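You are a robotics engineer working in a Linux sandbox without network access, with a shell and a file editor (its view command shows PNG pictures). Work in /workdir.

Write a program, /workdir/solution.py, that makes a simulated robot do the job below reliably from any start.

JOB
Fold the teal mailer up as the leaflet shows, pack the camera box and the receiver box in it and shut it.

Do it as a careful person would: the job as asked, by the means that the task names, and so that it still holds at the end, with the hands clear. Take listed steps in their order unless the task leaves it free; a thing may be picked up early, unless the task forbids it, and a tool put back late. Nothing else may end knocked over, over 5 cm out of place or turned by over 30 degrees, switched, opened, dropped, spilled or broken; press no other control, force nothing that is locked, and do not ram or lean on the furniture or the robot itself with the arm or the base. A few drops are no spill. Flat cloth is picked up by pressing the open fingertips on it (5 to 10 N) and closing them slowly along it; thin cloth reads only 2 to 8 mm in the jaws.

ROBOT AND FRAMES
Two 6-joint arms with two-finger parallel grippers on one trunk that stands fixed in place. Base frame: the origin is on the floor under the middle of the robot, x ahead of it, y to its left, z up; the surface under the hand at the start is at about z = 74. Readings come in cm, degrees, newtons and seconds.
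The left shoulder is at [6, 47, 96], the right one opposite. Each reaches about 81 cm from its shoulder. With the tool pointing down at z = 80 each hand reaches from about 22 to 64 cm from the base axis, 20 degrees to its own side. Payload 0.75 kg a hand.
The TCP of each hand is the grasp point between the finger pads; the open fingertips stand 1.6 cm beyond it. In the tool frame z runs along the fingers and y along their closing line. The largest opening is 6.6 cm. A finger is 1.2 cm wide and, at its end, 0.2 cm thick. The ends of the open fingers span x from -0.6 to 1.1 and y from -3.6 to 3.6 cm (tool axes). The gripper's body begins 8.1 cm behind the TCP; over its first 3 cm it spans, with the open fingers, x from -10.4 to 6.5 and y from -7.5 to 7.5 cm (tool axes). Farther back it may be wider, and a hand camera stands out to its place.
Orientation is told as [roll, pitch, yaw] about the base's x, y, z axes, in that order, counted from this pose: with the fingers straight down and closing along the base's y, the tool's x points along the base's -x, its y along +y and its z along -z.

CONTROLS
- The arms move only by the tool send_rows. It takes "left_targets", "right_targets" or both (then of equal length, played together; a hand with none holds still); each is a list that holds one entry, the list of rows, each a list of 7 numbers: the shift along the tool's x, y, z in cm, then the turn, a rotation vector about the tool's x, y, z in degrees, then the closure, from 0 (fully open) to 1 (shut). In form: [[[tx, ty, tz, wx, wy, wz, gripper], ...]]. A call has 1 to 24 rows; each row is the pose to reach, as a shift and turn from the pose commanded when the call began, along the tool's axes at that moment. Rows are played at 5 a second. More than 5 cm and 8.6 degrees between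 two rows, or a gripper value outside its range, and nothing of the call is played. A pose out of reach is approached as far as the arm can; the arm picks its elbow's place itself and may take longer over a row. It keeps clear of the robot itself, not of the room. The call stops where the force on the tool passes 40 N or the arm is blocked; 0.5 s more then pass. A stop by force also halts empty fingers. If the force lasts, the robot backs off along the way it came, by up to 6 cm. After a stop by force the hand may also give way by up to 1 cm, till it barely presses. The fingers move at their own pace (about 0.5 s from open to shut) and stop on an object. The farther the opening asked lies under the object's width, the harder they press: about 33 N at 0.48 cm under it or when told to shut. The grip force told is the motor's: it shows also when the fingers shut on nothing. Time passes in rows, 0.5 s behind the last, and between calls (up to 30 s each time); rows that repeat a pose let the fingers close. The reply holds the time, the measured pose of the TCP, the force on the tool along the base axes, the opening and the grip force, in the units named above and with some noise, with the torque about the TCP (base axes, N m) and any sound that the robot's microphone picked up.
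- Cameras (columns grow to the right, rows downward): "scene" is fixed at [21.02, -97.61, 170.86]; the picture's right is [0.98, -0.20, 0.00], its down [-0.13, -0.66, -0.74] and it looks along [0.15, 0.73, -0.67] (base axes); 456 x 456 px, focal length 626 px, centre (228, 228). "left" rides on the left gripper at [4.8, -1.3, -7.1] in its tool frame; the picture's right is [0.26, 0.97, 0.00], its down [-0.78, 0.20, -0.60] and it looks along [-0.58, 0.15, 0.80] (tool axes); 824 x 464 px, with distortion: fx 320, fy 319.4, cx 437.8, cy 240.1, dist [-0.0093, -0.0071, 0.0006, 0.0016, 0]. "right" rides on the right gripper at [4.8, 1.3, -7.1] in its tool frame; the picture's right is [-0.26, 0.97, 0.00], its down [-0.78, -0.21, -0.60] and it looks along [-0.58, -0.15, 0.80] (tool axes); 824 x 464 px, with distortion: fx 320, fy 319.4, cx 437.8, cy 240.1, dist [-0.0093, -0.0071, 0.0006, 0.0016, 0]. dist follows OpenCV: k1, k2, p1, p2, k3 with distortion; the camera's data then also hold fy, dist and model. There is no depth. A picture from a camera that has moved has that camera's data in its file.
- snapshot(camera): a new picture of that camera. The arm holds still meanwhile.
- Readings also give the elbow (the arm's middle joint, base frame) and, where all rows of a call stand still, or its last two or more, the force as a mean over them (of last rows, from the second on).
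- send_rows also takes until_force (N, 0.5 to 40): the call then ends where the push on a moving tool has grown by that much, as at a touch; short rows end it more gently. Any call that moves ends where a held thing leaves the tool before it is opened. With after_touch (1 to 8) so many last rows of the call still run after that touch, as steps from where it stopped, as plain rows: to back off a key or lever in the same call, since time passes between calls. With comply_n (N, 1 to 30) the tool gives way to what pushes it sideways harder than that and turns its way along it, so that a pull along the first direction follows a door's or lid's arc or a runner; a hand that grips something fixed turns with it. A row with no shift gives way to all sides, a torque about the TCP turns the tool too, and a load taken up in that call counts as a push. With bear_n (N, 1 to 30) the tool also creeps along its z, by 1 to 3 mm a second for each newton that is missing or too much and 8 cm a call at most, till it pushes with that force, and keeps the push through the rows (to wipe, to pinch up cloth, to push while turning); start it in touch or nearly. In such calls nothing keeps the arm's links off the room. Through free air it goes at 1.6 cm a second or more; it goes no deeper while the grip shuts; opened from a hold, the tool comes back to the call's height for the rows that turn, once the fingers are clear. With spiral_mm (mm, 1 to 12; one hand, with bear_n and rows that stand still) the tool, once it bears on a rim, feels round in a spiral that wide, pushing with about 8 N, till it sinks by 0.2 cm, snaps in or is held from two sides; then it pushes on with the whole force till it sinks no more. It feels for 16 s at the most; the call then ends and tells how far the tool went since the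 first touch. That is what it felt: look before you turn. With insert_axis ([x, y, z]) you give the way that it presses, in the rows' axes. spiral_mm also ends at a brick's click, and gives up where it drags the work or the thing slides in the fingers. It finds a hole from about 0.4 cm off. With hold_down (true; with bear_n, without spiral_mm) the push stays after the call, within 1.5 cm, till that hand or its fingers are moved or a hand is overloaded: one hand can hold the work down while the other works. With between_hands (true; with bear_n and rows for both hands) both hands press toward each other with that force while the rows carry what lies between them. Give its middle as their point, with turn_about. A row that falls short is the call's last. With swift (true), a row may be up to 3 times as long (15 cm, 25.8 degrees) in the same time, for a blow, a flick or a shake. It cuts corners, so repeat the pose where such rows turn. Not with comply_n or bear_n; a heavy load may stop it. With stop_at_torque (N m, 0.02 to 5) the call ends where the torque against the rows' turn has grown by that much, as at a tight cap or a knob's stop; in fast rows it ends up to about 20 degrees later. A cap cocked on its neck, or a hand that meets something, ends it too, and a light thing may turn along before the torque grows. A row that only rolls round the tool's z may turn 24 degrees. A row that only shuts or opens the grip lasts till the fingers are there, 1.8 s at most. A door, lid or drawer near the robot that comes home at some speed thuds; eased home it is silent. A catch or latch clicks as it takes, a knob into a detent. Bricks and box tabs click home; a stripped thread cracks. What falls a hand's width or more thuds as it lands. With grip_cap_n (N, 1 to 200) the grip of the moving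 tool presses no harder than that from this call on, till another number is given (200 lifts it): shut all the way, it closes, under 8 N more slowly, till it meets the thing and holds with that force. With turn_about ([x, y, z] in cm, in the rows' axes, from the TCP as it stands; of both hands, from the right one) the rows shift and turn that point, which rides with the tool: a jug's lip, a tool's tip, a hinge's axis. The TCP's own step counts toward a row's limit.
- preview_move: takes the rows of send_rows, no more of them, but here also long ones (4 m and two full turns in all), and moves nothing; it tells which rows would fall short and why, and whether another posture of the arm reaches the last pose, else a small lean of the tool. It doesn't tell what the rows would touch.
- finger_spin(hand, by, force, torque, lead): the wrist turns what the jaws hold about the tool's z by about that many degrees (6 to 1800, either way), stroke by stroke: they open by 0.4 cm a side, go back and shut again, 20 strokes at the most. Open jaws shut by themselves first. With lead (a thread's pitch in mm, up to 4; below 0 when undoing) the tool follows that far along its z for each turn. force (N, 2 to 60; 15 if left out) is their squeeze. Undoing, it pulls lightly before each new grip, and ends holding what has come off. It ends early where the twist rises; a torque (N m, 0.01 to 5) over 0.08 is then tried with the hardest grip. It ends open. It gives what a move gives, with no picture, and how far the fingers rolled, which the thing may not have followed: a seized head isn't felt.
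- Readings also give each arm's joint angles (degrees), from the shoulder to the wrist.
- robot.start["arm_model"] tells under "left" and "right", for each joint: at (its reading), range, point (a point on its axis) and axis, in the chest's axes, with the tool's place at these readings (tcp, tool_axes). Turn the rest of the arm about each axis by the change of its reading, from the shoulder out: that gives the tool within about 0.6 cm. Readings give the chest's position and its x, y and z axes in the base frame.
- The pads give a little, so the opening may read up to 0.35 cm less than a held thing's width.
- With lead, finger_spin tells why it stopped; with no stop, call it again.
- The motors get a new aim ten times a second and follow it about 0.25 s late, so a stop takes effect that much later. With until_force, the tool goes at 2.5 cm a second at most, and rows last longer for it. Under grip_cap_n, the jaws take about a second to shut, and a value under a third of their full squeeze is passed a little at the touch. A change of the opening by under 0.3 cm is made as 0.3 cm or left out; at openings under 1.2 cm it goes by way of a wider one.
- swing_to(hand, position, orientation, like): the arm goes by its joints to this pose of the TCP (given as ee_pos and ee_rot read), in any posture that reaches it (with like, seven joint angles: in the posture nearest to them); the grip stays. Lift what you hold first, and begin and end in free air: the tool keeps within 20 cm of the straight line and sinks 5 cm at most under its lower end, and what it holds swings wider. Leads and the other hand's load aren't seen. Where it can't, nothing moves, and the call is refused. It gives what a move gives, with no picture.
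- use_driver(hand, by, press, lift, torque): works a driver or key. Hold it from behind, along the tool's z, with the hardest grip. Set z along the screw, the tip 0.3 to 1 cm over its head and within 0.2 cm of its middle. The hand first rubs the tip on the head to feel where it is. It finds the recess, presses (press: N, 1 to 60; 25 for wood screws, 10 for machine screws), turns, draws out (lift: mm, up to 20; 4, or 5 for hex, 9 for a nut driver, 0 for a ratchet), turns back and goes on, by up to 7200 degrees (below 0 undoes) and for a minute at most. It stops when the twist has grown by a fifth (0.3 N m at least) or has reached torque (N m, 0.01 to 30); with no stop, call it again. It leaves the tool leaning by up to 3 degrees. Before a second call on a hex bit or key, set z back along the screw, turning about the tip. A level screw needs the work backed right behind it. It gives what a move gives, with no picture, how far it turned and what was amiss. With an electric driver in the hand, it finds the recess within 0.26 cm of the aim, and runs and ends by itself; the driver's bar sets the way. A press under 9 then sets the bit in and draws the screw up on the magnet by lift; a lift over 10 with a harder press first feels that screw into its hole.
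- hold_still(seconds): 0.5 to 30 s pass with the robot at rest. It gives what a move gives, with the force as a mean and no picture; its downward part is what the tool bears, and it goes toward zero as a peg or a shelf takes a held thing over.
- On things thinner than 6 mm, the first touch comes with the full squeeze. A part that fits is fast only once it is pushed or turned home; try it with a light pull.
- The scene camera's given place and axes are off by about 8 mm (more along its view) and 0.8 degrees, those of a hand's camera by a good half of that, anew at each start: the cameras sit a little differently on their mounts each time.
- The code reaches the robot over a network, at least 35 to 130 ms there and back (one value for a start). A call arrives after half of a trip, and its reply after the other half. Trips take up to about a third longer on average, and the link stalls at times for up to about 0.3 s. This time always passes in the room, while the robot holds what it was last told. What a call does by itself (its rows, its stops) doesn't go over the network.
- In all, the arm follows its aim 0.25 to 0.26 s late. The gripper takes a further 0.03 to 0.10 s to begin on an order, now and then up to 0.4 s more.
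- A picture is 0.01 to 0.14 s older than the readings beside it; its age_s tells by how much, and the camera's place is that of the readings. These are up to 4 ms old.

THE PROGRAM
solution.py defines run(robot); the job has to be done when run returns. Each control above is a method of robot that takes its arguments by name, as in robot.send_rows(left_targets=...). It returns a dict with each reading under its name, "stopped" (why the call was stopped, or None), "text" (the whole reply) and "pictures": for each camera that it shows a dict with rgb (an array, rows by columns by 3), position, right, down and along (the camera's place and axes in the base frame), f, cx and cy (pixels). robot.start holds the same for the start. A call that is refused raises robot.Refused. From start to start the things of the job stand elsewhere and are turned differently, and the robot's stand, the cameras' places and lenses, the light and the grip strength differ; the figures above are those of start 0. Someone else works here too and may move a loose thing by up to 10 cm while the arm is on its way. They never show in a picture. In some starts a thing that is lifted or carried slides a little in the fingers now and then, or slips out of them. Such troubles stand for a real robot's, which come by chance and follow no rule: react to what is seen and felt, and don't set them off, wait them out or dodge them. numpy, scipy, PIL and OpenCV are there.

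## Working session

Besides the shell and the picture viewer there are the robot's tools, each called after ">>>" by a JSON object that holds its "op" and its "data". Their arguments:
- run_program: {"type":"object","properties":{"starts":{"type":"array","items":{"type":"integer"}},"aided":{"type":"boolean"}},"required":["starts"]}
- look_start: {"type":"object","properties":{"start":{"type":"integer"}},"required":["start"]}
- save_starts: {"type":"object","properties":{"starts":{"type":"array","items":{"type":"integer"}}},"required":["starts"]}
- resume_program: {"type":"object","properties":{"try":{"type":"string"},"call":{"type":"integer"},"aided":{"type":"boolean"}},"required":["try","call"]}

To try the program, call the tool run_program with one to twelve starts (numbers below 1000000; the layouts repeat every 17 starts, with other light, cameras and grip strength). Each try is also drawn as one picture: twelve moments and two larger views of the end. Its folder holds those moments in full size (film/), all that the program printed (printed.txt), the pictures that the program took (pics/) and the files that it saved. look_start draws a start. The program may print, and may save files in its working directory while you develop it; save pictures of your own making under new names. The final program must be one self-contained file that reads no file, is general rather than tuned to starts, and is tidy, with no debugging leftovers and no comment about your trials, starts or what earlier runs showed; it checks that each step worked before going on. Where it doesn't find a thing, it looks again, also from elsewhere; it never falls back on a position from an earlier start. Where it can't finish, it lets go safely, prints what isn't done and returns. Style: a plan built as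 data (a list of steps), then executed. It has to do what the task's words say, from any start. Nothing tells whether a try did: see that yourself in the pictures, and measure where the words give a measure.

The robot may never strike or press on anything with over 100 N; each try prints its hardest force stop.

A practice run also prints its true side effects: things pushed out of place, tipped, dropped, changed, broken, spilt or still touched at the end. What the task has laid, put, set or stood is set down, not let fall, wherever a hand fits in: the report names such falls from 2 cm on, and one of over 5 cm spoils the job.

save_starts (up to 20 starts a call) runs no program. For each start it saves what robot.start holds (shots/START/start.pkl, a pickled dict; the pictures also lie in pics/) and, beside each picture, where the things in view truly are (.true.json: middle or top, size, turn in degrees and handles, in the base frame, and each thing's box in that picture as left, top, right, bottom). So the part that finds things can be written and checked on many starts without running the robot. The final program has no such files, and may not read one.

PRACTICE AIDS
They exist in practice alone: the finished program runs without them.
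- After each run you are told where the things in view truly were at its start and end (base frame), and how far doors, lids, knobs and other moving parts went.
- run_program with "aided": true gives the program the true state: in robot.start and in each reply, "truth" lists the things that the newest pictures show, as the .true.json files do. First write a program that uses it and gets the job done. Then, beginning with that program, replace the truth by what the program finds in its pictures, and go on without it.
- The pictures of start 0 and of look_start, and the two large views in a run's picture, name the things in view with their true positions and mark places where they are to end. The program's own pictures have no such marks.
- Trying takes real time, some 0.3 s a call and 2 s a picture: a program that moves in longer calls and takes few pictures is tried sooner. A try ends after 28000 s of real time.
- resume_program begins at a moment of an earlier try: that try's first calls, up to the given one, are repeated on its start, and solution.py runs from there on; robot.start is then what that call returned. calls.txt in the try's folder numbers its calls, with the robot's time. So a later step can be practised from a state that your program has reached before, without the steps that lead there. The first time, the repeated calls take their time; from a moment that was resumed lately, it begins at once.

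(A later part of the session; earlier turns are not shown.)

```bash
cd /workdir && cat harness.py solution.py sm.sh o.sh; cat src/c_vision.py
```

```text
import pickle,sys,os,time,warnings,traceback
warnings.simplefilter('ignore')
import work
from work import *
np.set_printoptions(precision=2,suppress=True,linewidth=200)
Top=[c for c in vars(work).values() if isinstance(c,type) and issubclass(c,Worker)][-1]
def out(*a):
    with open('out.txt','a') as f: print(*a,file=f)
SH={'left outer wall':'Lo','left wall top':'Lt','left inner wall':'Li','right outer wall':'Ro','right wall top':'Rt','right inner wall':'Ri','left front ear':'LFe','right front ear':'RFe','left back ear':'LBe','right back ear':'RBe','front wall':'F','back wall':'B','lid':'Lid','tuck flap':'T','left lid wing':'Lw','right lid wing':'Rw'}
KEY={'F':'front','B':'back','Lid':'lid','T':'tuck'}
for p,s in (('L',1),('R',-1)): KEY.update({p+k:(n,s) for k,n in dict(o='outer',t='top',i='inner',Fe='front ear',Be='back ear',w='wing').items()})
SHORT={v:k for k,v in KEY.items()}
KNOWN={'stops so far','stopped','text','clock','chest position','chest axes','truth','pictures'}|{h+'_'+k for h in ('left','right') for k in ('ee_pos','ee_rot','force','mean force','torque','gripper_width','finger_force','joint angles','elbow')}
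class Proxy:
    def __init__(s,r): s.r=r; s.start=r.start; s.Refused=r.Refused; s.n=0; s.A={}; s.m=None; s.things={}; s.fresh=set(); s.see(r.start); s.job=None
    def see(s,r):
        s.clock=r.get('clock',getattr(s,'clock',0)); s.fresh=set()
        for t in r.get('truth',[]):
            if t['name']=='teal mailer': s.m=t
            elif 'now' in t: s.A[SH[t['name'][12:]]]=t['now']; s.fresh.add(SH[t['name'][12:]])
            else:
                o=s.things.get(t['name']); s.things[t['name']]=t
                if o and 'centre' in t and np.linalg.norm(np.subtract(t['centre'],o['centre']))>1 and 'box' in t['name']: out('   moved',s.n,t['name'],t['centre'],t.get('yaw'),t.get('tilt'))
        if s.m:
            M=Mailer((*s.m['centre'][:2],s.m['yaw']+90)); T={SH[t['name'][12:]]:t for t in r.get('truth',[]) if 'now' in t}
            for w,e,C in (('B',1,('Lid','LBe','RBe')),('F',-1,('LFe','RFe'))):
                E=[]
                for c in C:
                    if w in s.fresh or c not in T or (E and 'Lid' in T and w=='B'): continue
                    p=M.from_base(T[c]['centre']); a=T[c]['now']
                    own=np.degrees(np.arctan2(5.5*sin(a),6.3+5.5*cos(a)) if c=='Lid' else np.arctan2(2.47*sin(a),3.06))
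                    E.append(np.degrees(np.arctan2(p[2]-.15,e*p[0]-5.65))-own)
                if E and abs(np.mean(E)-s.A.get(w,0))>2.5 and s.m['tilt']<1: s.A[w]=round(float(np.mean(E)),1)
    def __getattr__(s,k):
        def f(**kw):
            r=getattr(s.r,k)(**kw); s.n+=1; s.see(r)
            if k!="preview_move":
              for kk,v in r.items():
                if kk not in KNOWN and 'allow a turn' not in kk and v: out('   NOTE',s.n,kk,':',str(v)[:100])
            if r.get('stopped'): out('   STOP',s.n,r['stopped'])
            if k=='send_rows' and s.job:
                with open('log.pkl','ab') as f: pickle.dump(dict(n=s.n,clock=s.clock,A=dict(s.A),m=s.m,arms={a.name:(a.aim,a.slack,a.trim,a.push,np.delete(r[a.name+'_joint angles'],2),r[a.name+'_force'],a.name+'_targets' in kw) for a in s.job.arms.values()}),f)
            return r
        return f
class Dev(Top):
    last={}
    def note(s,tag,side=None,tip=None):
        p=s.robot; t=''
        if side:
            a=s.arms[side]; r=s.body.reply; M=vec(1,side,1); tip=TIP if tip is None else tip
            t='%s tip%s e%s F%s w%.2f/%.0f'%(a.name[0],np.round(s.tip_at(side,tip),1),np.round(M*(s.mailer.axes.T@(a.at()-a.aimed().point)),1),np.round(M*(s.mailer.axes.T@r[a.name+'_force'])).astype(int),r[a.name+'_gripper_width'],r[a.name+'_finger_force'])
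        now={k:round(v) for k,v in p.A.items()}
        if p.m: now['M']=(*p.m['centre'],p.m['yaw']+90,p.m['tilt'])
        out(p.n,tag,t,' '.join('%s=%s'%(k,str(v).replace(' ','')) for k,v in now.items() if v!=s.last.get(k,0))); s.last=now
    def truth(s):
        """aided: take the mailer's state from the truth"""
        p=s.robot
        if p.m is None: return
        new=vec(*p.m['centre'][:2],p.m['yaw']+90)
        if not hasattr(s,'dtruth'): s.dtruth=s.mailer.place-new
        if np.abs((new+s.dtruth-s.mailer.place)/[1,1,5]).max()>.12: s.mailer.place=new+s.dtruth
        for k,v in p.A.items(): s.mailer.folds[KEY[k]]=v
    def look(s,*sides,**k):
        before=Mailer(s.mailer.place,s.mailer.folds); t=time.process_time(); n=super().look(*sides,**k); p=s.robot
        pickle.dump(dict(mailer=before,k=k,A=dict(p.A),m=p.m,views=[(v.rgb.astype(np.uint8),v.lens,v.distortion,v.origin,v.axes) for v in s.views]),open('look_%d.pkl'%p.n,'wb'))
        tr='' if not p.m else np.round(s.mailer.place-vec(*p.m['centre'][:2],p.m['yaw']+90),1)
        out(p.n,'look',np.round(s.mailer.place,1),'d',tr,'n',n,' '.join('%s=%.0f/%.0f'%(SHORT[k],v,p.A.get(SHORT[k],-99)) for k,v in s.mailer.folds.items() if v),'%.1fs'%(time.process_time()-t))
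        return n
    def mark(s,name):
        s.views=None
        p=s.robot; s.robot=s.body.robot=None
        pickle.dump((s.__dict__,p.n,p.A,p.m,p.things),open('mark_%s.pkl'%name,'wb')); s.robot=s.body.robot=p
        out('MARK',name,'call',p.n,'t=%.0f'%p.clock,' '.join('%s=%.0f'%(k,p.A[k]) for k in SH.values() if abs(p.A.get(k,0))>=1.5))
def begin(robot,mark=None):
    p=Proxy(robot)
    if mark and (robot.start.get('clock',0)>1 or type(robot).__name__=='Fake'):
        run,name=mark.split(':'); j=Dev.__new__(Dev)
        j.__dict__,p.n,p.A,p.m,p.things=pickle.load(open('/workdir/runs/%s/mark_%s.pkl'%(run,name),'rb'))
        j.robot=j.body.robot=p; j.resumed=True; j.body.take(j.body.reply)
    else: j=Dev(p); j.resumed=False
    p.job=j
    if type(robot).__name__=='Fake': robot.attach(j)
    return j
def guarded(f):
    def run(robot):
        try: f(robot)
        except Exception as e:
            if type(robot).__name__=='Fake': raise
            out('EXC',repr(e)[:300],[(x.name,x.lineno) for x in traceback.extract_tb(e.__traceback__)][1:])
    return run
def readlog(f):
    L=[]
    with open(f,'rb') as h:
        while True:
            try: L.append(pickle.load(h))
            except EOFError: return L
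def steps(j,first=0,last=99):
    work.print=lambda *a: out('RETRY',*a)
    for i,st in list(enumerate(PLAN))[first:last+1]:
        out('##',i,st.what)
        if not j.carry_out(st): out('EXC gave up'); return
        j.mark('s%d'%i)
import sys; sys.path.insert(0,'/workdir')
from harness import *
@guarded
def run(robot):
    j=begin(robot); steps(j)
#!/bin/bash
# summary of the last N runs: marks, looks, stops
for d in $(ls -d /workdir/runs/* | tail -${1:-1}); do echo "=== $d"; grep -E "${2:-MARK|EXC|STOP|look|RETRY}" $d/out.txt | sed 's/\[ */[/g; s/  */ /g' | cut -c1-${3:-200}; done
#!/bin/bash
d=$(ls -d /workdir/runs/* | tail -${2:-1} | head -1); echo $d; cat $d/out.txt | sed 's/\[ */[/g; s/  */ /g' | ${1:-cat}


# ------------------------------------------------------------------------------------ vision

class View:
    """A picture, what its colours say, and where its camera is."""

    def __init__(self, picture, arm=None):
        self.lens = (picture["f"], picture.get("fy", picture["f"]), picture["cx"] - 0.5, picture["cy"] - 0.5)
        self.distortion = picture.get("dist", np.zeros(5))
        self.origin = np.array(picture["position"], float)
        self.axes = np.array([picture["right"], picture["down"], picture["along"]], float).T
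        if arm:
            axes = self.axes @ arm.mount[1].T
            self.joints = arm.invert(self.origin - axes @ arm.mount[0], axes)
            self.origin, self.axes = arm.camera_pose(self.joints)
        self.rgb = cv2.GaussianBlur(np.asarray(picture["rgb"], np.float32), (0, 0), 0.7)
        red, green, blue = cv2.split(self.rgb)
        self.light = self.rgb.mean(2)
        self.tint = green - red
        self.yellow = (green - blue).clip(0) / (self.light + 20)
        teal = (self.tint > 0.3 * self.light) & (self.tint > 14) & (blue - red > 0.5 * self.tint) & (blue < 1.35 * green)
        plain = (self.tint < 0.15 * self.light) & (self.light > 85)
        self.evidence = teal.astype(np.float32) - plain

    def project(self, points, pose=None):
        origin, axes = pose or (self.origin, self.axes)
        local = (np.asarray(points, float) - origin) @ axes
        depth = np.maximum(local[..., 2], 1e-3)
        x, y = local[..., 0] / depth, local[..., 1] / depth
        k1, k2, p1, p2, k3 = self.distortion
        r = np.minimum(x * x + y * y, 4)
        gain = 1 + k1 * r + k2 * r ** 2 + k3 * r ** 3
        x, y = (x * gain + 2 * p1 * x * y + p2 * (r + 2 * x * x), y * gain + p1 * (r + 2 * y * y) + 2 * p2 * x * y)
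        fx, fy, cx, cy = self.lens
        return np.stack([fx * x + cx, fy * y + cy], -1)

    def rays(self, pixels, pose=None):
        fx, fy, cx, cy = self.lens
        flat = cv2.undistortPoints(np.array(pixels, float).reshape(-1, 1, 2), np.array([[fx, 0, cx], [0, fy, cy], [0, 0, 1]]),
                                   np.array(self.distortion, float))[:, 0]
        return np.c_[flat, np.ones(len(flat))] @ (pose[1] if pose else self.axes).T

    def moved(self, error):
        """The camera's pose after a shift and a turn in its own axes."""
        return self.origin + self.axes @ error[:3], self.axes @ turn(error[3:])


def sample(image, pixels):
    pixels = np.clip(pixels, -9999, 9999).astype(np.float32)
    return cv2.remap(image, pixels[..., 0], pixels[..., 1], cv2.INTER_LINEAR)


def stack_frames(mailer):
    frames = mailer.frames()
    return np.array([frames[name][0] for name in PANELS]), np.array([frames[name][1] for name in PANELS])


def place_points(mailer, owners, points):
    axes, origins = stack_frames(mailer)
    return np.einsum("nij,nj->ni", axes[owners], points) + origins[owners]


def covered(mailer, origin, rays):
    """Which rays from `origin` meet the mailer."""
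    turns, origins = stack_frames(mailer)
    starts = np.einsum("pi,pij->pj", origin - origins, turns) - CARD / 2 * EZ
    ways = rays @ turns
    depth = -starts[:, None, 2] / (ways[..., 2] + 1e-9)
    cells = np.clip(10 * (starts[:, None, :2] + depth[..., None] * ways[..., :2]) + 300.5, 0, 600).astype(int)
    return ((PANEL_MAP[cells[..., 0], cells[..., 1]] == np.arange(1, len(turns) + 1)[:, None]) & (depth > 0)).any(0)


# Edge samples of the mailer matched in a picture: their panels, their points in the flat blank,
# the pixels where they were found and the edges' normals there.
Matches = namedtuple("Matches", "owners points pixels normals")


def match_outline(view, mailer, reach, pose=None):
    """Look for the step from teal to table within `reach` pixels of each edge of the silhouette."""
    origin, axes = pose or (view.origin, view.axes)
    turns, origins = stack_frames(mailer)
    inside_seen = ((origin - origins) * turns[:, :, 2]).sum(1) > CARD / 2
    flat = EDGE_POINT + np.outer(inside_seen[EDGE_OWNER] * CARD, EZ)
    points, outward, along = (place_points(mailer, EDGE_OWNER, flat + 0.05 * step)
                              for step in (0, EDGE_NORMAL, np.cross(EDGE_NORMAL, EZ)))
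    pixels = view.project(points, pose)
    normals = (view.project(along, pose) - pixels)[:, ::-1] * vec(-1, 1)
    normals /= np.linalg.norm(normals, axis=1)[:, None] + 1e-9
    normals *= np.sign(((view.project(outward, pose) - pixels) * normals).sum(1))[:, None]
    steps = np.arange(-reach - 5, reach + 5.1, 0.5)
    lines = pixels[:, None] + normals[:, None] * steps[None, :, None]
    tint, evidence = sample(view.tint, lines), sample(view.evidence, lines)
    drop = tint[:, 8:-12] - tint[:, 12:-8]
    score = np.where((evidence[:, 4:-16] > 0.5) & (evidence[:, 20:] < -0.5), drop, 0)
    rows = np.arange(len(points))
    best = np.argmax(score * np.exp(-0.5 * (steps[10:-10] / reach) ** 2), 1).clip(1, drop.shape[1] - 2)
    a, b, c = drop[rows, best - 1], drop[rows, best], drop[rows, best + 1]
    found = steps[10:-10][best] + 0.5 * np.clip(0.5 * (a - c) / np.minimum(a - 2 * b + c, -1e-3), -1, 1)
    depth = (points - origin) @ axes[:, 2]
    good = (score[rows, best] > 6) & (depth > 2)
    for gap in (0.3, 0.6):
        probes = pixels + normals * (gap * view.lens[0] / np.maximum(depth, 2))[:, None]
        good &= ~covered(mailer, origin, view.rays(np.clip(probes, -200, 1200), pose))
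    return Matches(EDGE_OWNER[good], flat[good], (pixels + normals * found[:, None])[good], normals[good])


def misfit(view, matches, points, pose=None):
    """How many pixels each matched edge lies from where `points` would show."""
    return ((view.project(points, pose) - matches.pixels) * matches.normals).sum(1)


def find_blank(view, centre=(36, 0, 0), shift=24, yaw=90, cell=0.5):
    """The best place of the flat blank near `centre`, and the share of its area that confirms it."""
    half = 32
    span = np.arange(-shift - half, shift + half + cell / 2, cell)
    x, y = np.meshgrid(centre[0] + span, centre[1] + span, indexing="ij")
    grid = np.stack([x, y, np.full_like(x, TABLE + CARD)], -1)
    ground = sample(view.evidence, view.project(grid)) * ((grid - view.origin) @ view.axes[:, 2] > 2)
    size, best = int(2 * half / cell) + 1, (-np.inf, None)
    for angle in centre[2] + np.arange(-yaw, yaw + 1, 2):
        shape = np.zeros((size, size), np.uint8)
        for panel in PANELS.values():
            corners = (np.array(panel.outline) @ rz(angle)[:2, :2].T + half)[:, ::-1] / cell
            cv2.fillPoly(shape, [np.round(corners * 16).astype(np.int32)], 1, shift=4)
        rim = cv2.dilate(shape, np.ones((9, 9), np.uint8)) - shape
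        scores = cv2.matchTemplate(ground.astype(np.float32), shape.astype(np.float32) - rim, cv2.TM_CCORR)
        i, j = np.unravel_index(scores.argmax(), scores.shape)
        if scores[i, j] / (shape.sum() + rim.sum()) > best[0]:
            best = (scores[i, j] / (shape.sum() + rim.sum()),
                    vec(centre[0] - shift + i * cell, centre[1] - shift + j * cell, angle))
    return best[1], best[0]


def locate_camera(view, mailer, start=np.zeros(6), reaches=(24, 12, 6, 3, 3)):
    """The correction of the camera's pose that fits the mailer's outline, and the matches."""
    error = start
    for reach in reaches:
        matches = match_outline(view, mailer, reach, view.moved(error))
        points = place_points(mailer, matches.owners, matches.points)
        if len(points) < 25:
            return None, None
        error, _ = robust_fit(lambda e: misfit(view, matches, points, view.moved(e)),
                              error, start, [2] * 3 + [3] * 3, reach / 3)
    if np.median(np.abs(misfit(view, matches, points, view.moved(error)))) > 0.8:
        return None, None
    return error, matches


def track(views, mailer, unsure=(), steps=(2, 1, 0.5)):
    """Fit the mailer's place and folds to the views.  `unsure` maps panels to the angles worth trying.

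    Returns the fitted mailer and the number of edge samples that confirm it."""
    grids = []
    for view in views:
        pixels = np.stack(np.meshgrid(*(np.arange(4, size, 8) for size in view.tint.shape[::-1])), -1).reshape(-1, 2)
        weights = view.evidence[pixels[:, 1], pixels[:, 0]]
        grids.append((view.origin, view.rays(pixels[weights != 0]), weights[weights != 0]))

    def state(x):
        return Mailer(x[:3], zip(PANELS, x[3:]))

    def overlap(x):
        return sum(weights @ covered(state(x), origin, rays) for origin, rays, weights in grids)

    x, units = np.r_[mailer.place, list(mailer.folds.values())], np.eye(3 + len(PANELS))
    slots = {name: 3 + index for index, name in enumerate(PANELS)}
    for step in steps:
        for name in unsure:
            tries = unsure[name] if step == steps[0] else x[slots[name]] + step * np.arange(-6, 7, 3)
            x = max((x + (angle - x[slots[name]]) * units[slots[name]] for angle in tries), key=overlap)
        best, moves = overlap(x), np.r_[units[:3], -units[:3]] * step * np.r_[1, 1, 3, np.zeros(len(PANELS))]
        for _ in range(12):
            gain, move = max(((overlap(x + move) - best, move) for move in moves), key=lambda pair: pair[0])
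            if gain <= 2:
                break
            x, best = x + move, best + gain
    mean = x
    spread = [1, 1, 3] + [5 if name in unsure or mailer.folds[name] else 0.1 for name in PANELS]
    for reach in (10, 5, 3):
        found = [(view, match_outline(view, state(x), reach)) for view in views]

        def residuals(x):
            return np.concatenate([misfit(view, matches, place_points(state(x), matches.owners, matches.points))
                                   for view, matches in found])

        x, _ = robust_fit(residuals, x, mean, spread, reach / 3, rounds=2)
    x[3:] *= np.array(spread[3:]) > 1
    return state(x), int((np.abs(residuals(x)) < 2).sum())


def fingertip_pixels(views, mount):
    """The two fingertips' corners in pictures of one open hand, whose camera is at `mount`."""
    light = np.percentile([view.rgb.max(2) for view in views], 80, axis=0)
    middle, far = views[0].project([TIP, 100 * EZ], mount)
    dark = ndimage.binary_opening(light < 0.35 * np.median(light[:100]) + 30)
    labels, _ = ndimage.label(dark)
    fingers = np.argwhere(np.isin(labels, labels[-2:][dark[-2:]]))[:, ::-1].astype(float)
    across = (fingers - middle) @ vec(far[1] - middle[1], middle[0] - far[0])
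    tips = []
    for half in (fingers[across > 0], fingers[across < 0]):
        distance = np.linalg.norm(half - far, axis=1)
        tips.append(half[distance < distance.min() + 1].mean(0))
    return np.array(tips)


FINGER_CORNERS = np.array([[0.68, -3.33, 1.55], [0.68, 3.33, 1.55]])


def calibrate(shots, mailer):
    """Fit the arms' joint offsets, their cameras' mounts and the blank's place to pictures of it.

    `shots` lists (view, matches) for each arm.  Returns the typical misfit in pixels."""
    tips = {arm: fingertip_pixels([view for view, _ in own], arm.mount) for arm, own in shots.items()}

    def residuals(x):
        mailer.place, result = x[:3], []
        for (arm, own), values in zip(shots.items(), x[3:].reshape(2, 18)):
            arm.offsets, arm.shift, arm.tool_shift, arm.camera_error = np.split(values, [6, 9, 12])
            result.append((own[0][0].project(FINGER_CORNERS, arm.true_mount()) - tips[arm]).ravel())
            result += [misfit(view, matches, mailer.to_base(matches.points), arm.camera_pose(view.joints)) / 3
                       for view, matches in own if matches is not None]
        return np.concatenate(result)

    mean = np.r_[mailer.place, np.zeros(36)]
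    spread = [3, 3, 5] + 2 * ([1, 1, 1, 2.5, 2.5, 2.5] + [0.3] * 3 + [0.1] * 3 + [0.7] * 3 + [0.5] * 3)
    x = mean
    for scale in (20, 5, 1.5, 0.7):
        x, _ = robust_fit(residuals, x, mean, spread, scale, rounds=2)
    return 3 * np.median(np.abs(residuals(x)))
```

```bash
cd /workdir && for s in 1 10 15; do echo "=== $s"; sed -n '/## 11/,$p' runs/100_start$s/out.txt | sed 's/\[ */[/g; s/  */ /g' | cut -c1-190 | head -48; done
```

```text
=== 1
## 11 roll the left wall over its ears
275 at l tip[-1.4 22.3 0.1] e[0.1 -0.1 0. ] F[-5 14 1] w6.59/0 B=83 Li=0 M=(36.7,0.1,74.1,-1.0,0)
276 arc l tip[-1.5 20.1 5.2] e[0. 0.4 -0.4] F[2 4 -2] w6.59/0 Lo=1 Lt=35 Li=16
281 off l tip[-1.6 23.2 0.5] e[-0.1 0. -0.1] F[-4 2 3] w6.59/0 Lo=0 Lt=13 Li=2
282 under l tip[-1.6 21.7 0.6] e[-0.1 0.1 -0.2] F[-4 3 3] w6.59/0 
283 lift l tip[-1.5 21.2 1.7] e[0. 0. -0.1] F[2 0 -5] w6.59/0 Lo=2 Lt=14 Li=3
284 lift l tip[-2. 20.5 2.8] e[-0. 0.1 -0.3] F[4 -1 -6] w6.59/0 Lo=5 Lt=18 Li=5
285 lift l tip[-2.5 19.4 4.2] e[0.1 0.2 -0.2] F[6 0 -5] w6.59/0 Lo=10 Lt=22 Li=7
286 bend l tip[-3.3 17.2 6.3] e[0.2 0.1 -0. ] F[5 0 -5] w6.59/1 Lo=25 Lt=26 Li=9
287 bend l tip[-3.8 14.5 7.7] e[0. -0.1 -0. ] F[1 3 -3] w6.59/0 Lo=46 F=88
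288 bend l tip[-3.9 11.4 8.4] e[-0.2 -0.2 0. ] F[-4 5 2] w6.59/0 Lo=70 Lt=22 LFe=87 Li=7 LBe=86 F=87
289 bend l tip[-4. 8.9 8.2] e[-0.3 -0.2 -0.2] F[-3 5 2] w6.59/0 Lo=89 Lt=20 B=82 LFe=89 Li=6 LBe=89
290 bend l tip[-4.1 8.3 7.9] e[-0.3 -0. -0.3] F[-3 7 7] w6.56/0 Lo=90 Lt=32 LFe=90 Li=8 LBe=90
291 bend l tip[-4.1 7.9 7.4] e[-0.3 0.1 -0.4] F[-2 7 7] w6.56/0 Lt=57 Li=10
292 bend l tip[-4. 7.4 7.1] e[-0.2 0.3 -0.5] F[-3 5 7] w6.56/0 Lt=74 B=83
293 bend l tip[-3.8 6.8 6.9] e[-0. 0.4 -0.4] F[-5 6 6] w6.56/0 Lt=80 Li=13
294 shut l tip[-4.1 6.5 6.8] e[-0.3 0.1 -0.4] F[2 -2 4] w0.00/21 Lo=81 Lt=88 LFe=88 Li=11 LBe=88
296 over r tip[-0.7 -3.9 5.6] e[-0.3 -0.2 0.5] F[1 -2 5] w0.00/24 Lo=83 Lt=77 LFe=89 Li=33 LBe=90 M=(36.8,0.2,74.1,-1.0,0)
297 left l tip[-3.9 15.4 10.1] e[-0.1 0. -0.2] F[5 -3 -5] w0.00/22 Lt=78 B=84
302 back l tip[-1.2 8.7 6.2] e[0. -0.1 -0. ] F[-4 4 3] w4.58/0 Lo=52 Lt=58 B=82 LFe=84 Li=17 LBe=84 M=(37.5,-3.7,74.1,3.0,0)
303 push r tip[0.1 -5.5 1.9] e[-0. 0.4 -0.2] F[-4 7 4] w0.00/24 M=(37.6,-3.7,74.1,3.0,0)
304 home r tip[0.6 -6.3 1.5] e[0.3 0.7 -0.1] F[-7 17 7] w0.00/24 Lo=57 LBe=82 F=85 M=(37.5,-3.4,74.4,2.0,2)
305 home r tip[1. -6.7 1.5] e[0.7 1. -0. ] F[-9 24 8] w0.00/24 Lo=58 Lt=59 B=81 M=(37.9,-3.1,74.5,2.0,2)
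306 home r tip[1.4 -7. 1.5] e[1.1 1.1 0.1] F[-9 26 10] w0.00/25 Lt=60 Li=15 M=(38.3,-2.9,74.7,3.0,3)
307 home r tip[1.6 -7.2 1.6] e[1.3 1.2 0.2] F[-10 30 10] w0.00/24 Lo=59 Lt=61 B=79 Li=13 LBe=81 F=84 M=(38.6,-2.7,74.7,3.0,3)
308 home r tip[1.8 -7.4 1.9] e[1.5 1.2 0.4] F[-9 32 9] w0.00/24 B=77 LFe=83 Li=11 LBe=79 F=82 M=(38.8,-2.7,74.6,3.0,3)
309 home r tip[1.8 -7.5 2. ] e[1.5 1. 0.5] F[-5 30 9] w0.00/24 Lo=60 B=75 Li=10 M=(38.8,-2.7,74.7,4.0,4)
310 press l tip[-0. 9.4 6.4] e[1.2 0.5 0.6] F[-3 14 17] w4.51/0 Lt=59 Li=16 M=(38.8,-2.6,74.7,4.0,3)
311 press l tip[-0.1 10.2 4.5] e[1.2 1.4 -0.9] F[1 12 7] w4.58/0 Lo=39 Lt=83 B=74 LFe=74 Li=21 LBe=69 F=81 M=(38.7,-3.5,75.2,3.0,7)
312 press l tip[-1.5 10. 3.1] e[-0.2 1.2 -2.1] F[2 8 3] w4.61/1 Lo=17 Lt=84 LFe=56 Li=20 LBe=68 F=79 M=(39.4,-4.4,74.2,10.0,0)
313 press l tip[-3.1 9.3 2.4] e[-1.9 0.5 -2.7] F[-1 4 2] w4.58/0 Lo=11 Lt=75 LFe=50 F=76 M=(41.1,-4.6,74.2,21.0,0)
314 press l tip[-3.4 9.3 2. ] e[-2.1 0.5 -3.1] F[-1 1 5] w4.54/0 Lt=74 F=75 M=(41.1,-4.6,74.3,22.0,1)
316 free r tip[-0.1 -5.8 2. ] e[-0.2 0.1 -0.1] F[6 -9 -5] w0.00/24 Lo=23 Lt=50 LFe=61 Li=16 M=(41.4,-6.0,74.1,25.0,0)
317 off Lo=24
319 clear LFe=67 M=(41.3,-6.0,74.1,25.0,0)
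RETRY Trouble at 'roll the left wall over its ears': the side wall's tabs did not click.
331 look [42.7 -5.2 20.5] d [1.4 0.8 -4.5] n 168 F=86/75 B=79/74 LFe=85/67 LBe=88/68 Lo=94/24 Lt=83/50 Li=67/16 RFe=89/84 RBe=87/86 0.4s
344 at l tip[-2. 21.4 0.6] e[-0.6 -1.1 0.6] F[-1 5 1] w6.56/0 Lo=35 Lt=51
345 arc l tip[-1.9 19.8 5.1] e[-0.4 0.2 -0.5] F[-2 6 2] w6.56/0 Lo=42 Lt=54 LFe=70 LBe=69
351 off l tip[-1.6 23.2 0.6] e[-0.1 0. -0. ] F[-2 3 3] w6.56/0 Lo=35 Lt=50
352 under l tip[-1.5 21.8 0.6] e[0. 0.2 -0.2] F[-2 5 3] w6.56/0 
353 lift l tip[-1.5 21.5 1.6] e[-0. 0.3 -0.2] F[0 2 -5] w6.56/0 
354 lift l tip[-2. 20.6 3. ] e[-0. 0.2 -0.1] F[4 -4 -6] w6.56/0 
355 lift l tip[-2.7 19.5 4.3] e[-0.1 0.2 -0.1] F[1 1 -4] w6.56/0 
356 bend l tip[-3.6 17.1 6.5] e[-0.1 -0. 0.2] F[1 1 -4] w6.56/0 
357 bend l tip[-3.9 14.6 7.9] e[-0. 0. 0.2] F[-2 6 3] w6.56/0 
358 bend l tip[-4. 11.6 8.5] e[-0.2 0. 0.2] F[-1 6 1] w6.56/0 Lo=44 Lt=54 LFe=71 LBe=70
359 bend l tip[-3.8 9.1 8.3] e[-0.1 0.1 -0.1] F[0 7 3] w6.56/0 Lo=55 Lt=68 LFe=77 Li=19 LBe=76
=== 10
## 11 roll the left wall over its ears
272 at l tip[-1.5 22.9 0. ] e[-0. 0.4 -0. ] F[-4 18 2] w6.61/0 Li=0 B=84 M=(36.8,0.2,74.1,-1.0,0)
273 arc l tip[-1.5 20.2 5.3] e[0. 0.6 -0.2] F[-2 6 1] w6.59/0 Li=44 Lt=11
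278 off l tip[-1.6 23.3 0.6] e[-0.1 0. -0. ] F[-4 1 3] w6.59/0 Li=18 Lt=-1
279 under l tip[-1.5 21.7 0.8] e[-0. 0.1 -0. ] F[-2 2 3] w6.59/0 
280 lift l tip[-1.5 21.3 1.6] e[-0. 0.1 -0.2] F[0 1 -5] w6.59/0 Li=19 Lt=1 Lo=2
281 lift l tip[-1.9 20.6 3. ] e[0.1 0.2 -0.1] F[5 -2 -5] w6.59/0 Li=23 Lt=3 Lo=5
282 lift l tip[-2.5 19.5 4.2] e[0.1 0.2 -0.2] F[5 0 -5] w6.59/0 Li=28 Lt=6 Lo=10
283 bend l tip[-3.2 17.2 6.4] e[0.3 0.1 0.1] F[6 1 -4] w6.59/0 F=87 Li=39 Lt=11 Lo=22
284 bend l tip[-3.7 14.6 7.8] e[0. -0. 0.1] F[0 2 -4] w6.59/0 F=83 Li=33 Lt=8 Lo=46 LFe=79
285 bend l tip[-4. 11.4 8.5] e[-0.3 -0.2 0.1] F[-2 5 3] w6.59/0 LBe=86 F=82 Li=27 Lt=6 Lo=71 LFe=86 B=82
286 bend l tip[-4.1 8.8 8.4] e[-0.3 -0.2 0. ] F[-4 5 2] w6.59/0 LBe=90 Li=26 Lt=5 Lo=90 LFe=90
287 bend l tip[-4.1 8.2 8.1] e[-0.3 -0.1 -0. ] F[-2 6 7] w6.56/0 LBe=96 Li=38 Lt=13 Lo=91 LFe=96
288 bend l tip[-4.1 7.7 7.6] e[-0.3 -0.1 -0.2] F[-1 6 7] w6.54/0 LBe=99 Li=42 Lt=33 LFe=99
289 bend l tip[-4. 7.3 7. ] e[-0.3 0.1 -0.6] F[-2 5 6] w6.58/0 Li=39 Lt=57 Lo=92
290 bend l tip[-4. 6.7 6.8] e[-0.2 0.3 -0.5] F[-3 5 5] w6.58/0 LBe=97 Li=37 Lt=61 Lo=91 LFe=97
291 shut l tip[-4. 6.4 6.9] e[-0.2 0. -0.4] F[1 -2 5] w0.00/26 LBe=88 Li=39 Lt=62 Lo=83 LFe=88
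293 over r tip[-0.4 -3.6 5.1] e[-0. 0.1 -0. ] F[2 -3 1] w0.00/25 Lt=65 Lo=82
294 left l tip[-3.8 15.4 10.1] e[-0. -0. -0.2] F[4 -4 -5] w0.00/26 LBe=82 Li=20 Lt=36 Lo=50 LFe=82 M=(36.9,0.2,74.1,-1.0,0)
301 back l tip[-1.2 8.8 6.2] e[-0. 0. -0.1] F[-4 4 4] w4.62/0 Li=22 Lt=41 Lo=56 B=81 M=(37.5,-3.8,74.1,5.0,0)
302 push r tip[0.2 -5.7 2. ] e[0. 0.2 -0.1] F[-3 5 3] w0.00/26 
303 home r tip[0.8 -6.7 2. ] e[0.5 0.3 0.4] F[-4 14 7] w0.00/26 LBe=80 F=79 Li=20 Lt=48 Lo=57 LFe=80 B=78 M=(38.6,-3.2,74.3,10.0,1)
304 home r tip[1.3 -7.1 2.1] e[1. 0.5 0.6] F[-7 21 9] w0.00/26 LBe=79 F=78 Li=19 Lt=49 Lo=59 B=76 M=(39.3,-2.9,74.8,11.0,4)
305 home r tip[1.5 -7.3 2.1] e[1.2 0.8 0.7] F[-8 25 10] w0.00/26 Li=18 Lo=60 LFe=81 B=75 M=(39.7,-2.7,75.1,12.0,6)
306 home r tip[1.8 -7.7 2.3] e[1.5 0.7 0.9] F[-8 24 8] w0.00/26 LBe=78 F=77 Lo=62 B=72 M=(40.1,-2.5,75.3,13.0,7)
307 home r tip[1.9 -7.9 2.6] e[1.6 0.6 1.2] F[-5 23 7] w0.00/26 LBe=76 F=76 Lt=48 Lo=59 LFe=79 B=69 M=(40.2,-2.5,74.7,14.0,4)
308 home r tip[2. -8.1 2.8] e[1.7 0.4 1.3] F[1 19 7] w0.00/27 LBe=73 Lo=56 LFe=78 B=68 M=(40.2,-2.5,74.2,14.0,0)
309 press l tip[-0.6 9.3 5.8] e[0.6 0.5 0. ] F[-3 10 10] w4.67/2 Li=22 Lt=50 Lo=55 B=67 M=(40.2,-2.5,74.2,15.0,0)
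310 press l tip[-0.6 9.4 5.4] e[0.6 0.6 0.1] F[-3 16 20] w4.75/5 LBe=71 Li=4 Lt=71 Lo=52 LFe=76 B=68 M=(40.2,-2.5,74.3,15.0,1)
311 press l tip[-1.3 9.9 3.7] e[-0.1 1.1 -1.5] F[-1 12 9] w4.67/2 RFe=84 LBe=65 F=75 Li=14 Lt=81 Lo=30 LFe=64 B=70 M=(41.4,-3.0,74.2,21.0,0)
312 press l tip[-1.8 10.1 2.7] e[-0.5 1.3 -2.4] F[0 10 7] w4.69/2 LBe=62 F=71 Li=15 Lt=87 Lo=21 LFe=62 B=74 M=(41.6,-3.1,74.3,23.0,1)
313 press l tip[-3.5 9.4 1.9] e[-2.3 0.6 -3.2] F[-2 2 5] w4.61/0 LBe=66 F=67 Li=20 Lt=75 Lo=13 LFe=56 M=(42.0,-3.4,74.2,28.0,0)
315 free r tip[-0.1 -5.9 2. ] e[-0.3 0.1 -0.1] F[6 -8 -5] w0.00/26 F=69 Li=15 Lt=45 Lo=23 LFe=61 M=(42.1,-5.2,74.1,32.0,0)
316 off F=71 Lo=26 LFe=62 M=(42.0,-5.4,74.1,31.0,0)
318 clear F=73 Lo=27 LFe=66 M=(41.9,-5.4,74.1,31.0,0)
RETRY Trouble at 'roll the left wall over its ears': the side wall's tabs did not click.
330 look [43.1 -5.2 27.9] d [1.2 0.2 -3.1] n 152 F=89/73 B=80/74 LFe=86/66 LBe=88/66 Lo=91/27 Lt=83/45 Li=67/15 RFe=88/84 RBe=92/86 0.4s
344 at l tip[-1.7 21.3 0.6] e[-0.2 -1.1 0.7] F[0 7 2] w6.58/0 LBe=70 Lt=47 Lo=42 Ri=0 LFe=68
345 arc l tip[-1.7 19.8 5.1] e[-0.2 0.2 -0.4] F[-1 7 1] w6.59/0 LBe=73 Lt=51 Lo=48 LFe=72
350 off l tip[-1.5 23.3 0.7] e[-0. 0.1 0. ] F[0 4 3] w6.59/0 Lt=45 Lo=38
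351 under l tip[-1.5 21.7 0.8] e[0. 0.1 -0. ] F[-1 3 3] w6.59/0 
352 lift l tip[-1.5 21.3 1.8] e[0. 0.1 -0. ] F[1 0 -6] w6.59/0 
353 lift l tip[-2. 20.5 3.1] e[-0. 0.1 -0. ] F[1 0 -6] w6.59/0 
354 lift l tip[-2.6 19.4 4.4] e[0. 0.1 -0. ] F[1 0 -6] w6.59/0 
355 bend l tip[-3.5 17. 6.6] e[0. -0.1 0.3] F[1 -1 -5] w6.59/0 
356 bend l tip[-3.6 14.6 7.9] e[0.2 0. 0.2] F[1 5 1] w6.59/0 
357 bend l tip[-3.6 11.5 8.6] e[0.2 -0.1 0.2] F[3 7 3] w6.59/0 LBe=75 Lt=50 Lo=52 LFe=74
358 bend l tip[-3.5 9.1 8.5] e[0.3 0. 0.1] F[2 7 2] w6.59/0 LBe=80 Li=18 Lt=60 Lo=64 LFe=80
=== 15
## 11 roll the left wall over its ears
298 at l tip[-1.8 22.4 0.1] e[-0.3 0. 0. ] F[-6 15 2] w6.60/1 B=84 Li=0 Lo=0 M=(36.5,-0.1,74.1,1.0,0)
299 arc l tip[-1.8 20.2 5.2] e[-0.3 0.5 -0.4] F[-1 6 -1] w6.60/1 Li=35 Lt=15 M=(36.5,-0.1,74.1,0.0,0)
306 off l tip[-1.5 23.2 0.7] e[0. -0. 0.1] F[-6 2 3] w6.60/0 Li=12 Lt=0 M=(36.5,-0.1,74.1,1.0,0)
307 under l tip[-1.8 21.8 0.6] e[-0.3 0.2 -0.3] F[-2 2 1] w6.60/0 
308 lift l tip[-1.6 21.3 1.7] e[-0.1 0.1 -0.1] F[1 2 -6] w6.60/0 Li=14 Lt=3 Lo=2
309 lift l tip[-2. 20.6 3. ] e[0. 0.2 -0.1] F[6 -1 -5] w6.60/0 Li=17 Lt=5 Lo=6
310 lift l tip[-2.5 19.4 4.4] e[0.1 0.2 -0. ] F[6 -1 -6] w6.60/1 Li=22 Lt=8 Lo=10
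311 bend l tip[-3.3 17.2 6.5] e[0.2 0. 0.2] F[5 -1 -5] w6.60/0 Li=28 Lt=12 Lo=24
312 bend l tip[-3.8 14.6 7.8] e[0. 0. 0.1] F[1 1 -3] w6.60/1 Li=26 Lt=10 Lo=44
313 bend l tip[-4.1 11.4 8.4] e[-0.3 -0.1 -0. ] F[-3 6 3] w6.60/0 Li=20 LBe=86 Lt=7 LFe=86 Lo=69
314 bend l tip[-4.1 8.9 8.3] e[-0.3 -0.2 -0.1] F[-4 6 3] w6.60/0 Li=18 LBe=89 Lt=6 LFe=89 Lo=88
315 bend l tip[-4.2 8.3 8. ] e[-0.4 -0.1 -0.2] F[-5 9 8] w6.56/0 B=83 Li=25 LBe=95 Lt=16 LFe=98 Lo=91 M=(36.6,-0.1,74.1,1.0,0)
316 bend l tip[-4.2 7.8 7.6] e[-0.4 0. -0.2] F[-4 6 9] w6.50/0 F=85 Li=27 LBe=97 Lt=41 LFe=100
317 bend l tip[-4.2 7.4 7. ] e[-0.4 0.3 -0.5] F[-4 7 8] w6.56/0 Li=26 Lt=70
318 bend l tip[-4.1 6.8 6.8] e[-0.3 0.3 -0.5] F[-4 6 5] w6.56/0 Li=24 LBe=93 Lt=76 LFe=95
319 shut l tip[-4. 6.6 6.9] e[-0.2 0.2 -0.4] F[2 -1 4] w0.00/26 Li=27 LBe=87 LFe=88 Lo=79
321 over r tip[-0.6 -3.4 4.9] e[-0.2 0.3 -0.2] F[3 -4 -1] w0.00/26 Lt=79 Lo=78 M=(36.6,-0.1,74.2,1.0,0)
322 left l tip[-3.8 15.5 10.1] e[0. 0.1 -0.2] F[4 -1 -5] w0.00/25 Li=15 LBe=85 Lt=45 LFe=84 Lo=50 M=(36.6,-0.2,74.1,0.0,0)
327 back l tip[-1.2 9. 6.3] e[-0. 0.2 -0. ] F[-4 4 5] w4.64/0 B=82 Li=17 Lt=58 Lo=55 M=(37.3,-3.3,74.1,4.0,0)
328 push r tip[0.2 -5.7 2.2] e[0. 0.2 0. ] F[-4 6 3] w0.00/25 Lt=57 Lo=54 M=(37.4,-3.5,74.1,4.0,0)
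329 home r tip[0.7 -6.5 1.8] e[0.4 0.5 0.1] F[-7 16 7] w0.00/25 B=79 F=84 Li=16 LBe=82 Lt=55 Lo=61 M=(37.7,-3.2,74.8,5.0,4)
330 home r tip[1.2 -6.9 1.7] e[0.9 0.7 0.2] F[-8 24 9] w0.00/26 LBe=81 M=(38.1,-2.9,74.7,5.0,4)
331 home r tip[1.6 -7.2 1.9] e[1.3 0.9 0.4] F[-9 26 9] w0.00/25 B=76 Li=14 LBe=80 Lt=54 Lo=62 M=(38.6,-2.7,74.8,6.0,4)
332 home r tip[1.7 -7.3 1.9] e[1.4 1.1 0.5] F[-8 28 7] w0.00/25 F=83 Lt=55 Lo=63 M=(38.8,-2.6,74.9,6.0,5)
333 home r tip[1.9 -7.5 2. ] e[1.6 1.1 0.6] F[-9 30 8] w0.00/26 B=74 Li=11 LBe=81 Lt=56 LFe=85 Lo=65 M=(38.9,-2.5,75.4,7.0,8)
334 home r tip[1.9 -7.5 2. ] e[1.6 1. 0.6] F[-6 30 8] w0.00/26 LBe=80 LFe=84 M=(39.0,-2.5,75.3,7.0,7)
335 press l tip[-0.1 9.4 6.4] e[1.1 0.6 0.6] F[-5 16 17] w4.56/0 Li=14 Lt=54 M=(38.9,-2.5,75.2,6.0,7)
336 press l tip[-0.5 10.2 4.3] e[0.8 1.3 -1. ] F[1 6 3] w4.64/0 B=72 F=82 Li=20 LBe=74 Lt=69 Lo=53 M=(40.4,-2.9,77.5,13.0,21)
337 press l tip[-2.7 9.2 3. ] e[-1.5 0.4 -2.1] F[0 3 2] w4.64/0 B=62 F=67 LBe=58 Lt=64 LFe=83 Lo=40 M=(41.6,-3.4,77.6,25.0,22)
338 press l tip[-3.5 9.2 2.3] e[-2.3 0.4 -2.8] F[-1 2 2] w4.62/0 F=63 Li=19 LBe=51 Lt=65 LFe=78 Lo=34 M=(42.0,-3.0,77.2,32.0,19)
339 press l tip[-3.8 9.3 1.9] e[-2.6 0.5 -3.2] F[0 0 4] w4.62/0 F=62 LBe=50 Lt=64 LFe=76 Lo=32 M=(42.1,-2.7,77.1,34.0,18)
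341 free r tip[-0. -6. 2.] e[-0.2 -0.1 -0.1] F[5 -7 -5] w0.00/25 B=66 F=69 Li=14 LBe=62 Lt=44 LFe=66 Lo=31 M=(42.6,-4.2,74.1,36.0,0)
342 off B=65 F=70 LBe=63 LFe=68 Lo=35 M=(42.5,-4.3,74.1,35.0,0)
344 clear F=73 LBe=68 Lo=38 M=(42.4,-4.5,74.1,35.0,0)
RETRY Trouble at 'roll the left wall over its ears': the side wall's tabs did not click.
356 look [43.3 -4. 34. ] d [0.9 0.5 -1. ] n 185 F=86/73 B=73/65 LFe=87/68 LBe=86/68 Lo=84/38 Lt=83/44 Li=67/14 RFe=87/80 RBe=85/84 0.4s
370 at l tip[-1.6 21.2 0.8] e[-0.1 -1.2 0.8] F[-1 6 1] w6.60/0 RBe=83 LFe=69 Lo=43
371 arc l tip[-1.6 19.9 5.2] e[-0.1 0.3 -0.4] F[0 8 2] w6.60/0 Lt=48 LFe=72 Lo=48
 NOTE 375 left hand out of reach, approached as far as the arm can : row 7 (row 7: joint 4 at its end (1 is at the shoulder); short by 0.3 cm and 3.0 degrees)
RETRY Trouble at 'roll the left wall over its ears': a move was cut short: left hand out of reach, approached as far as the arm can.
EXC gave up
```

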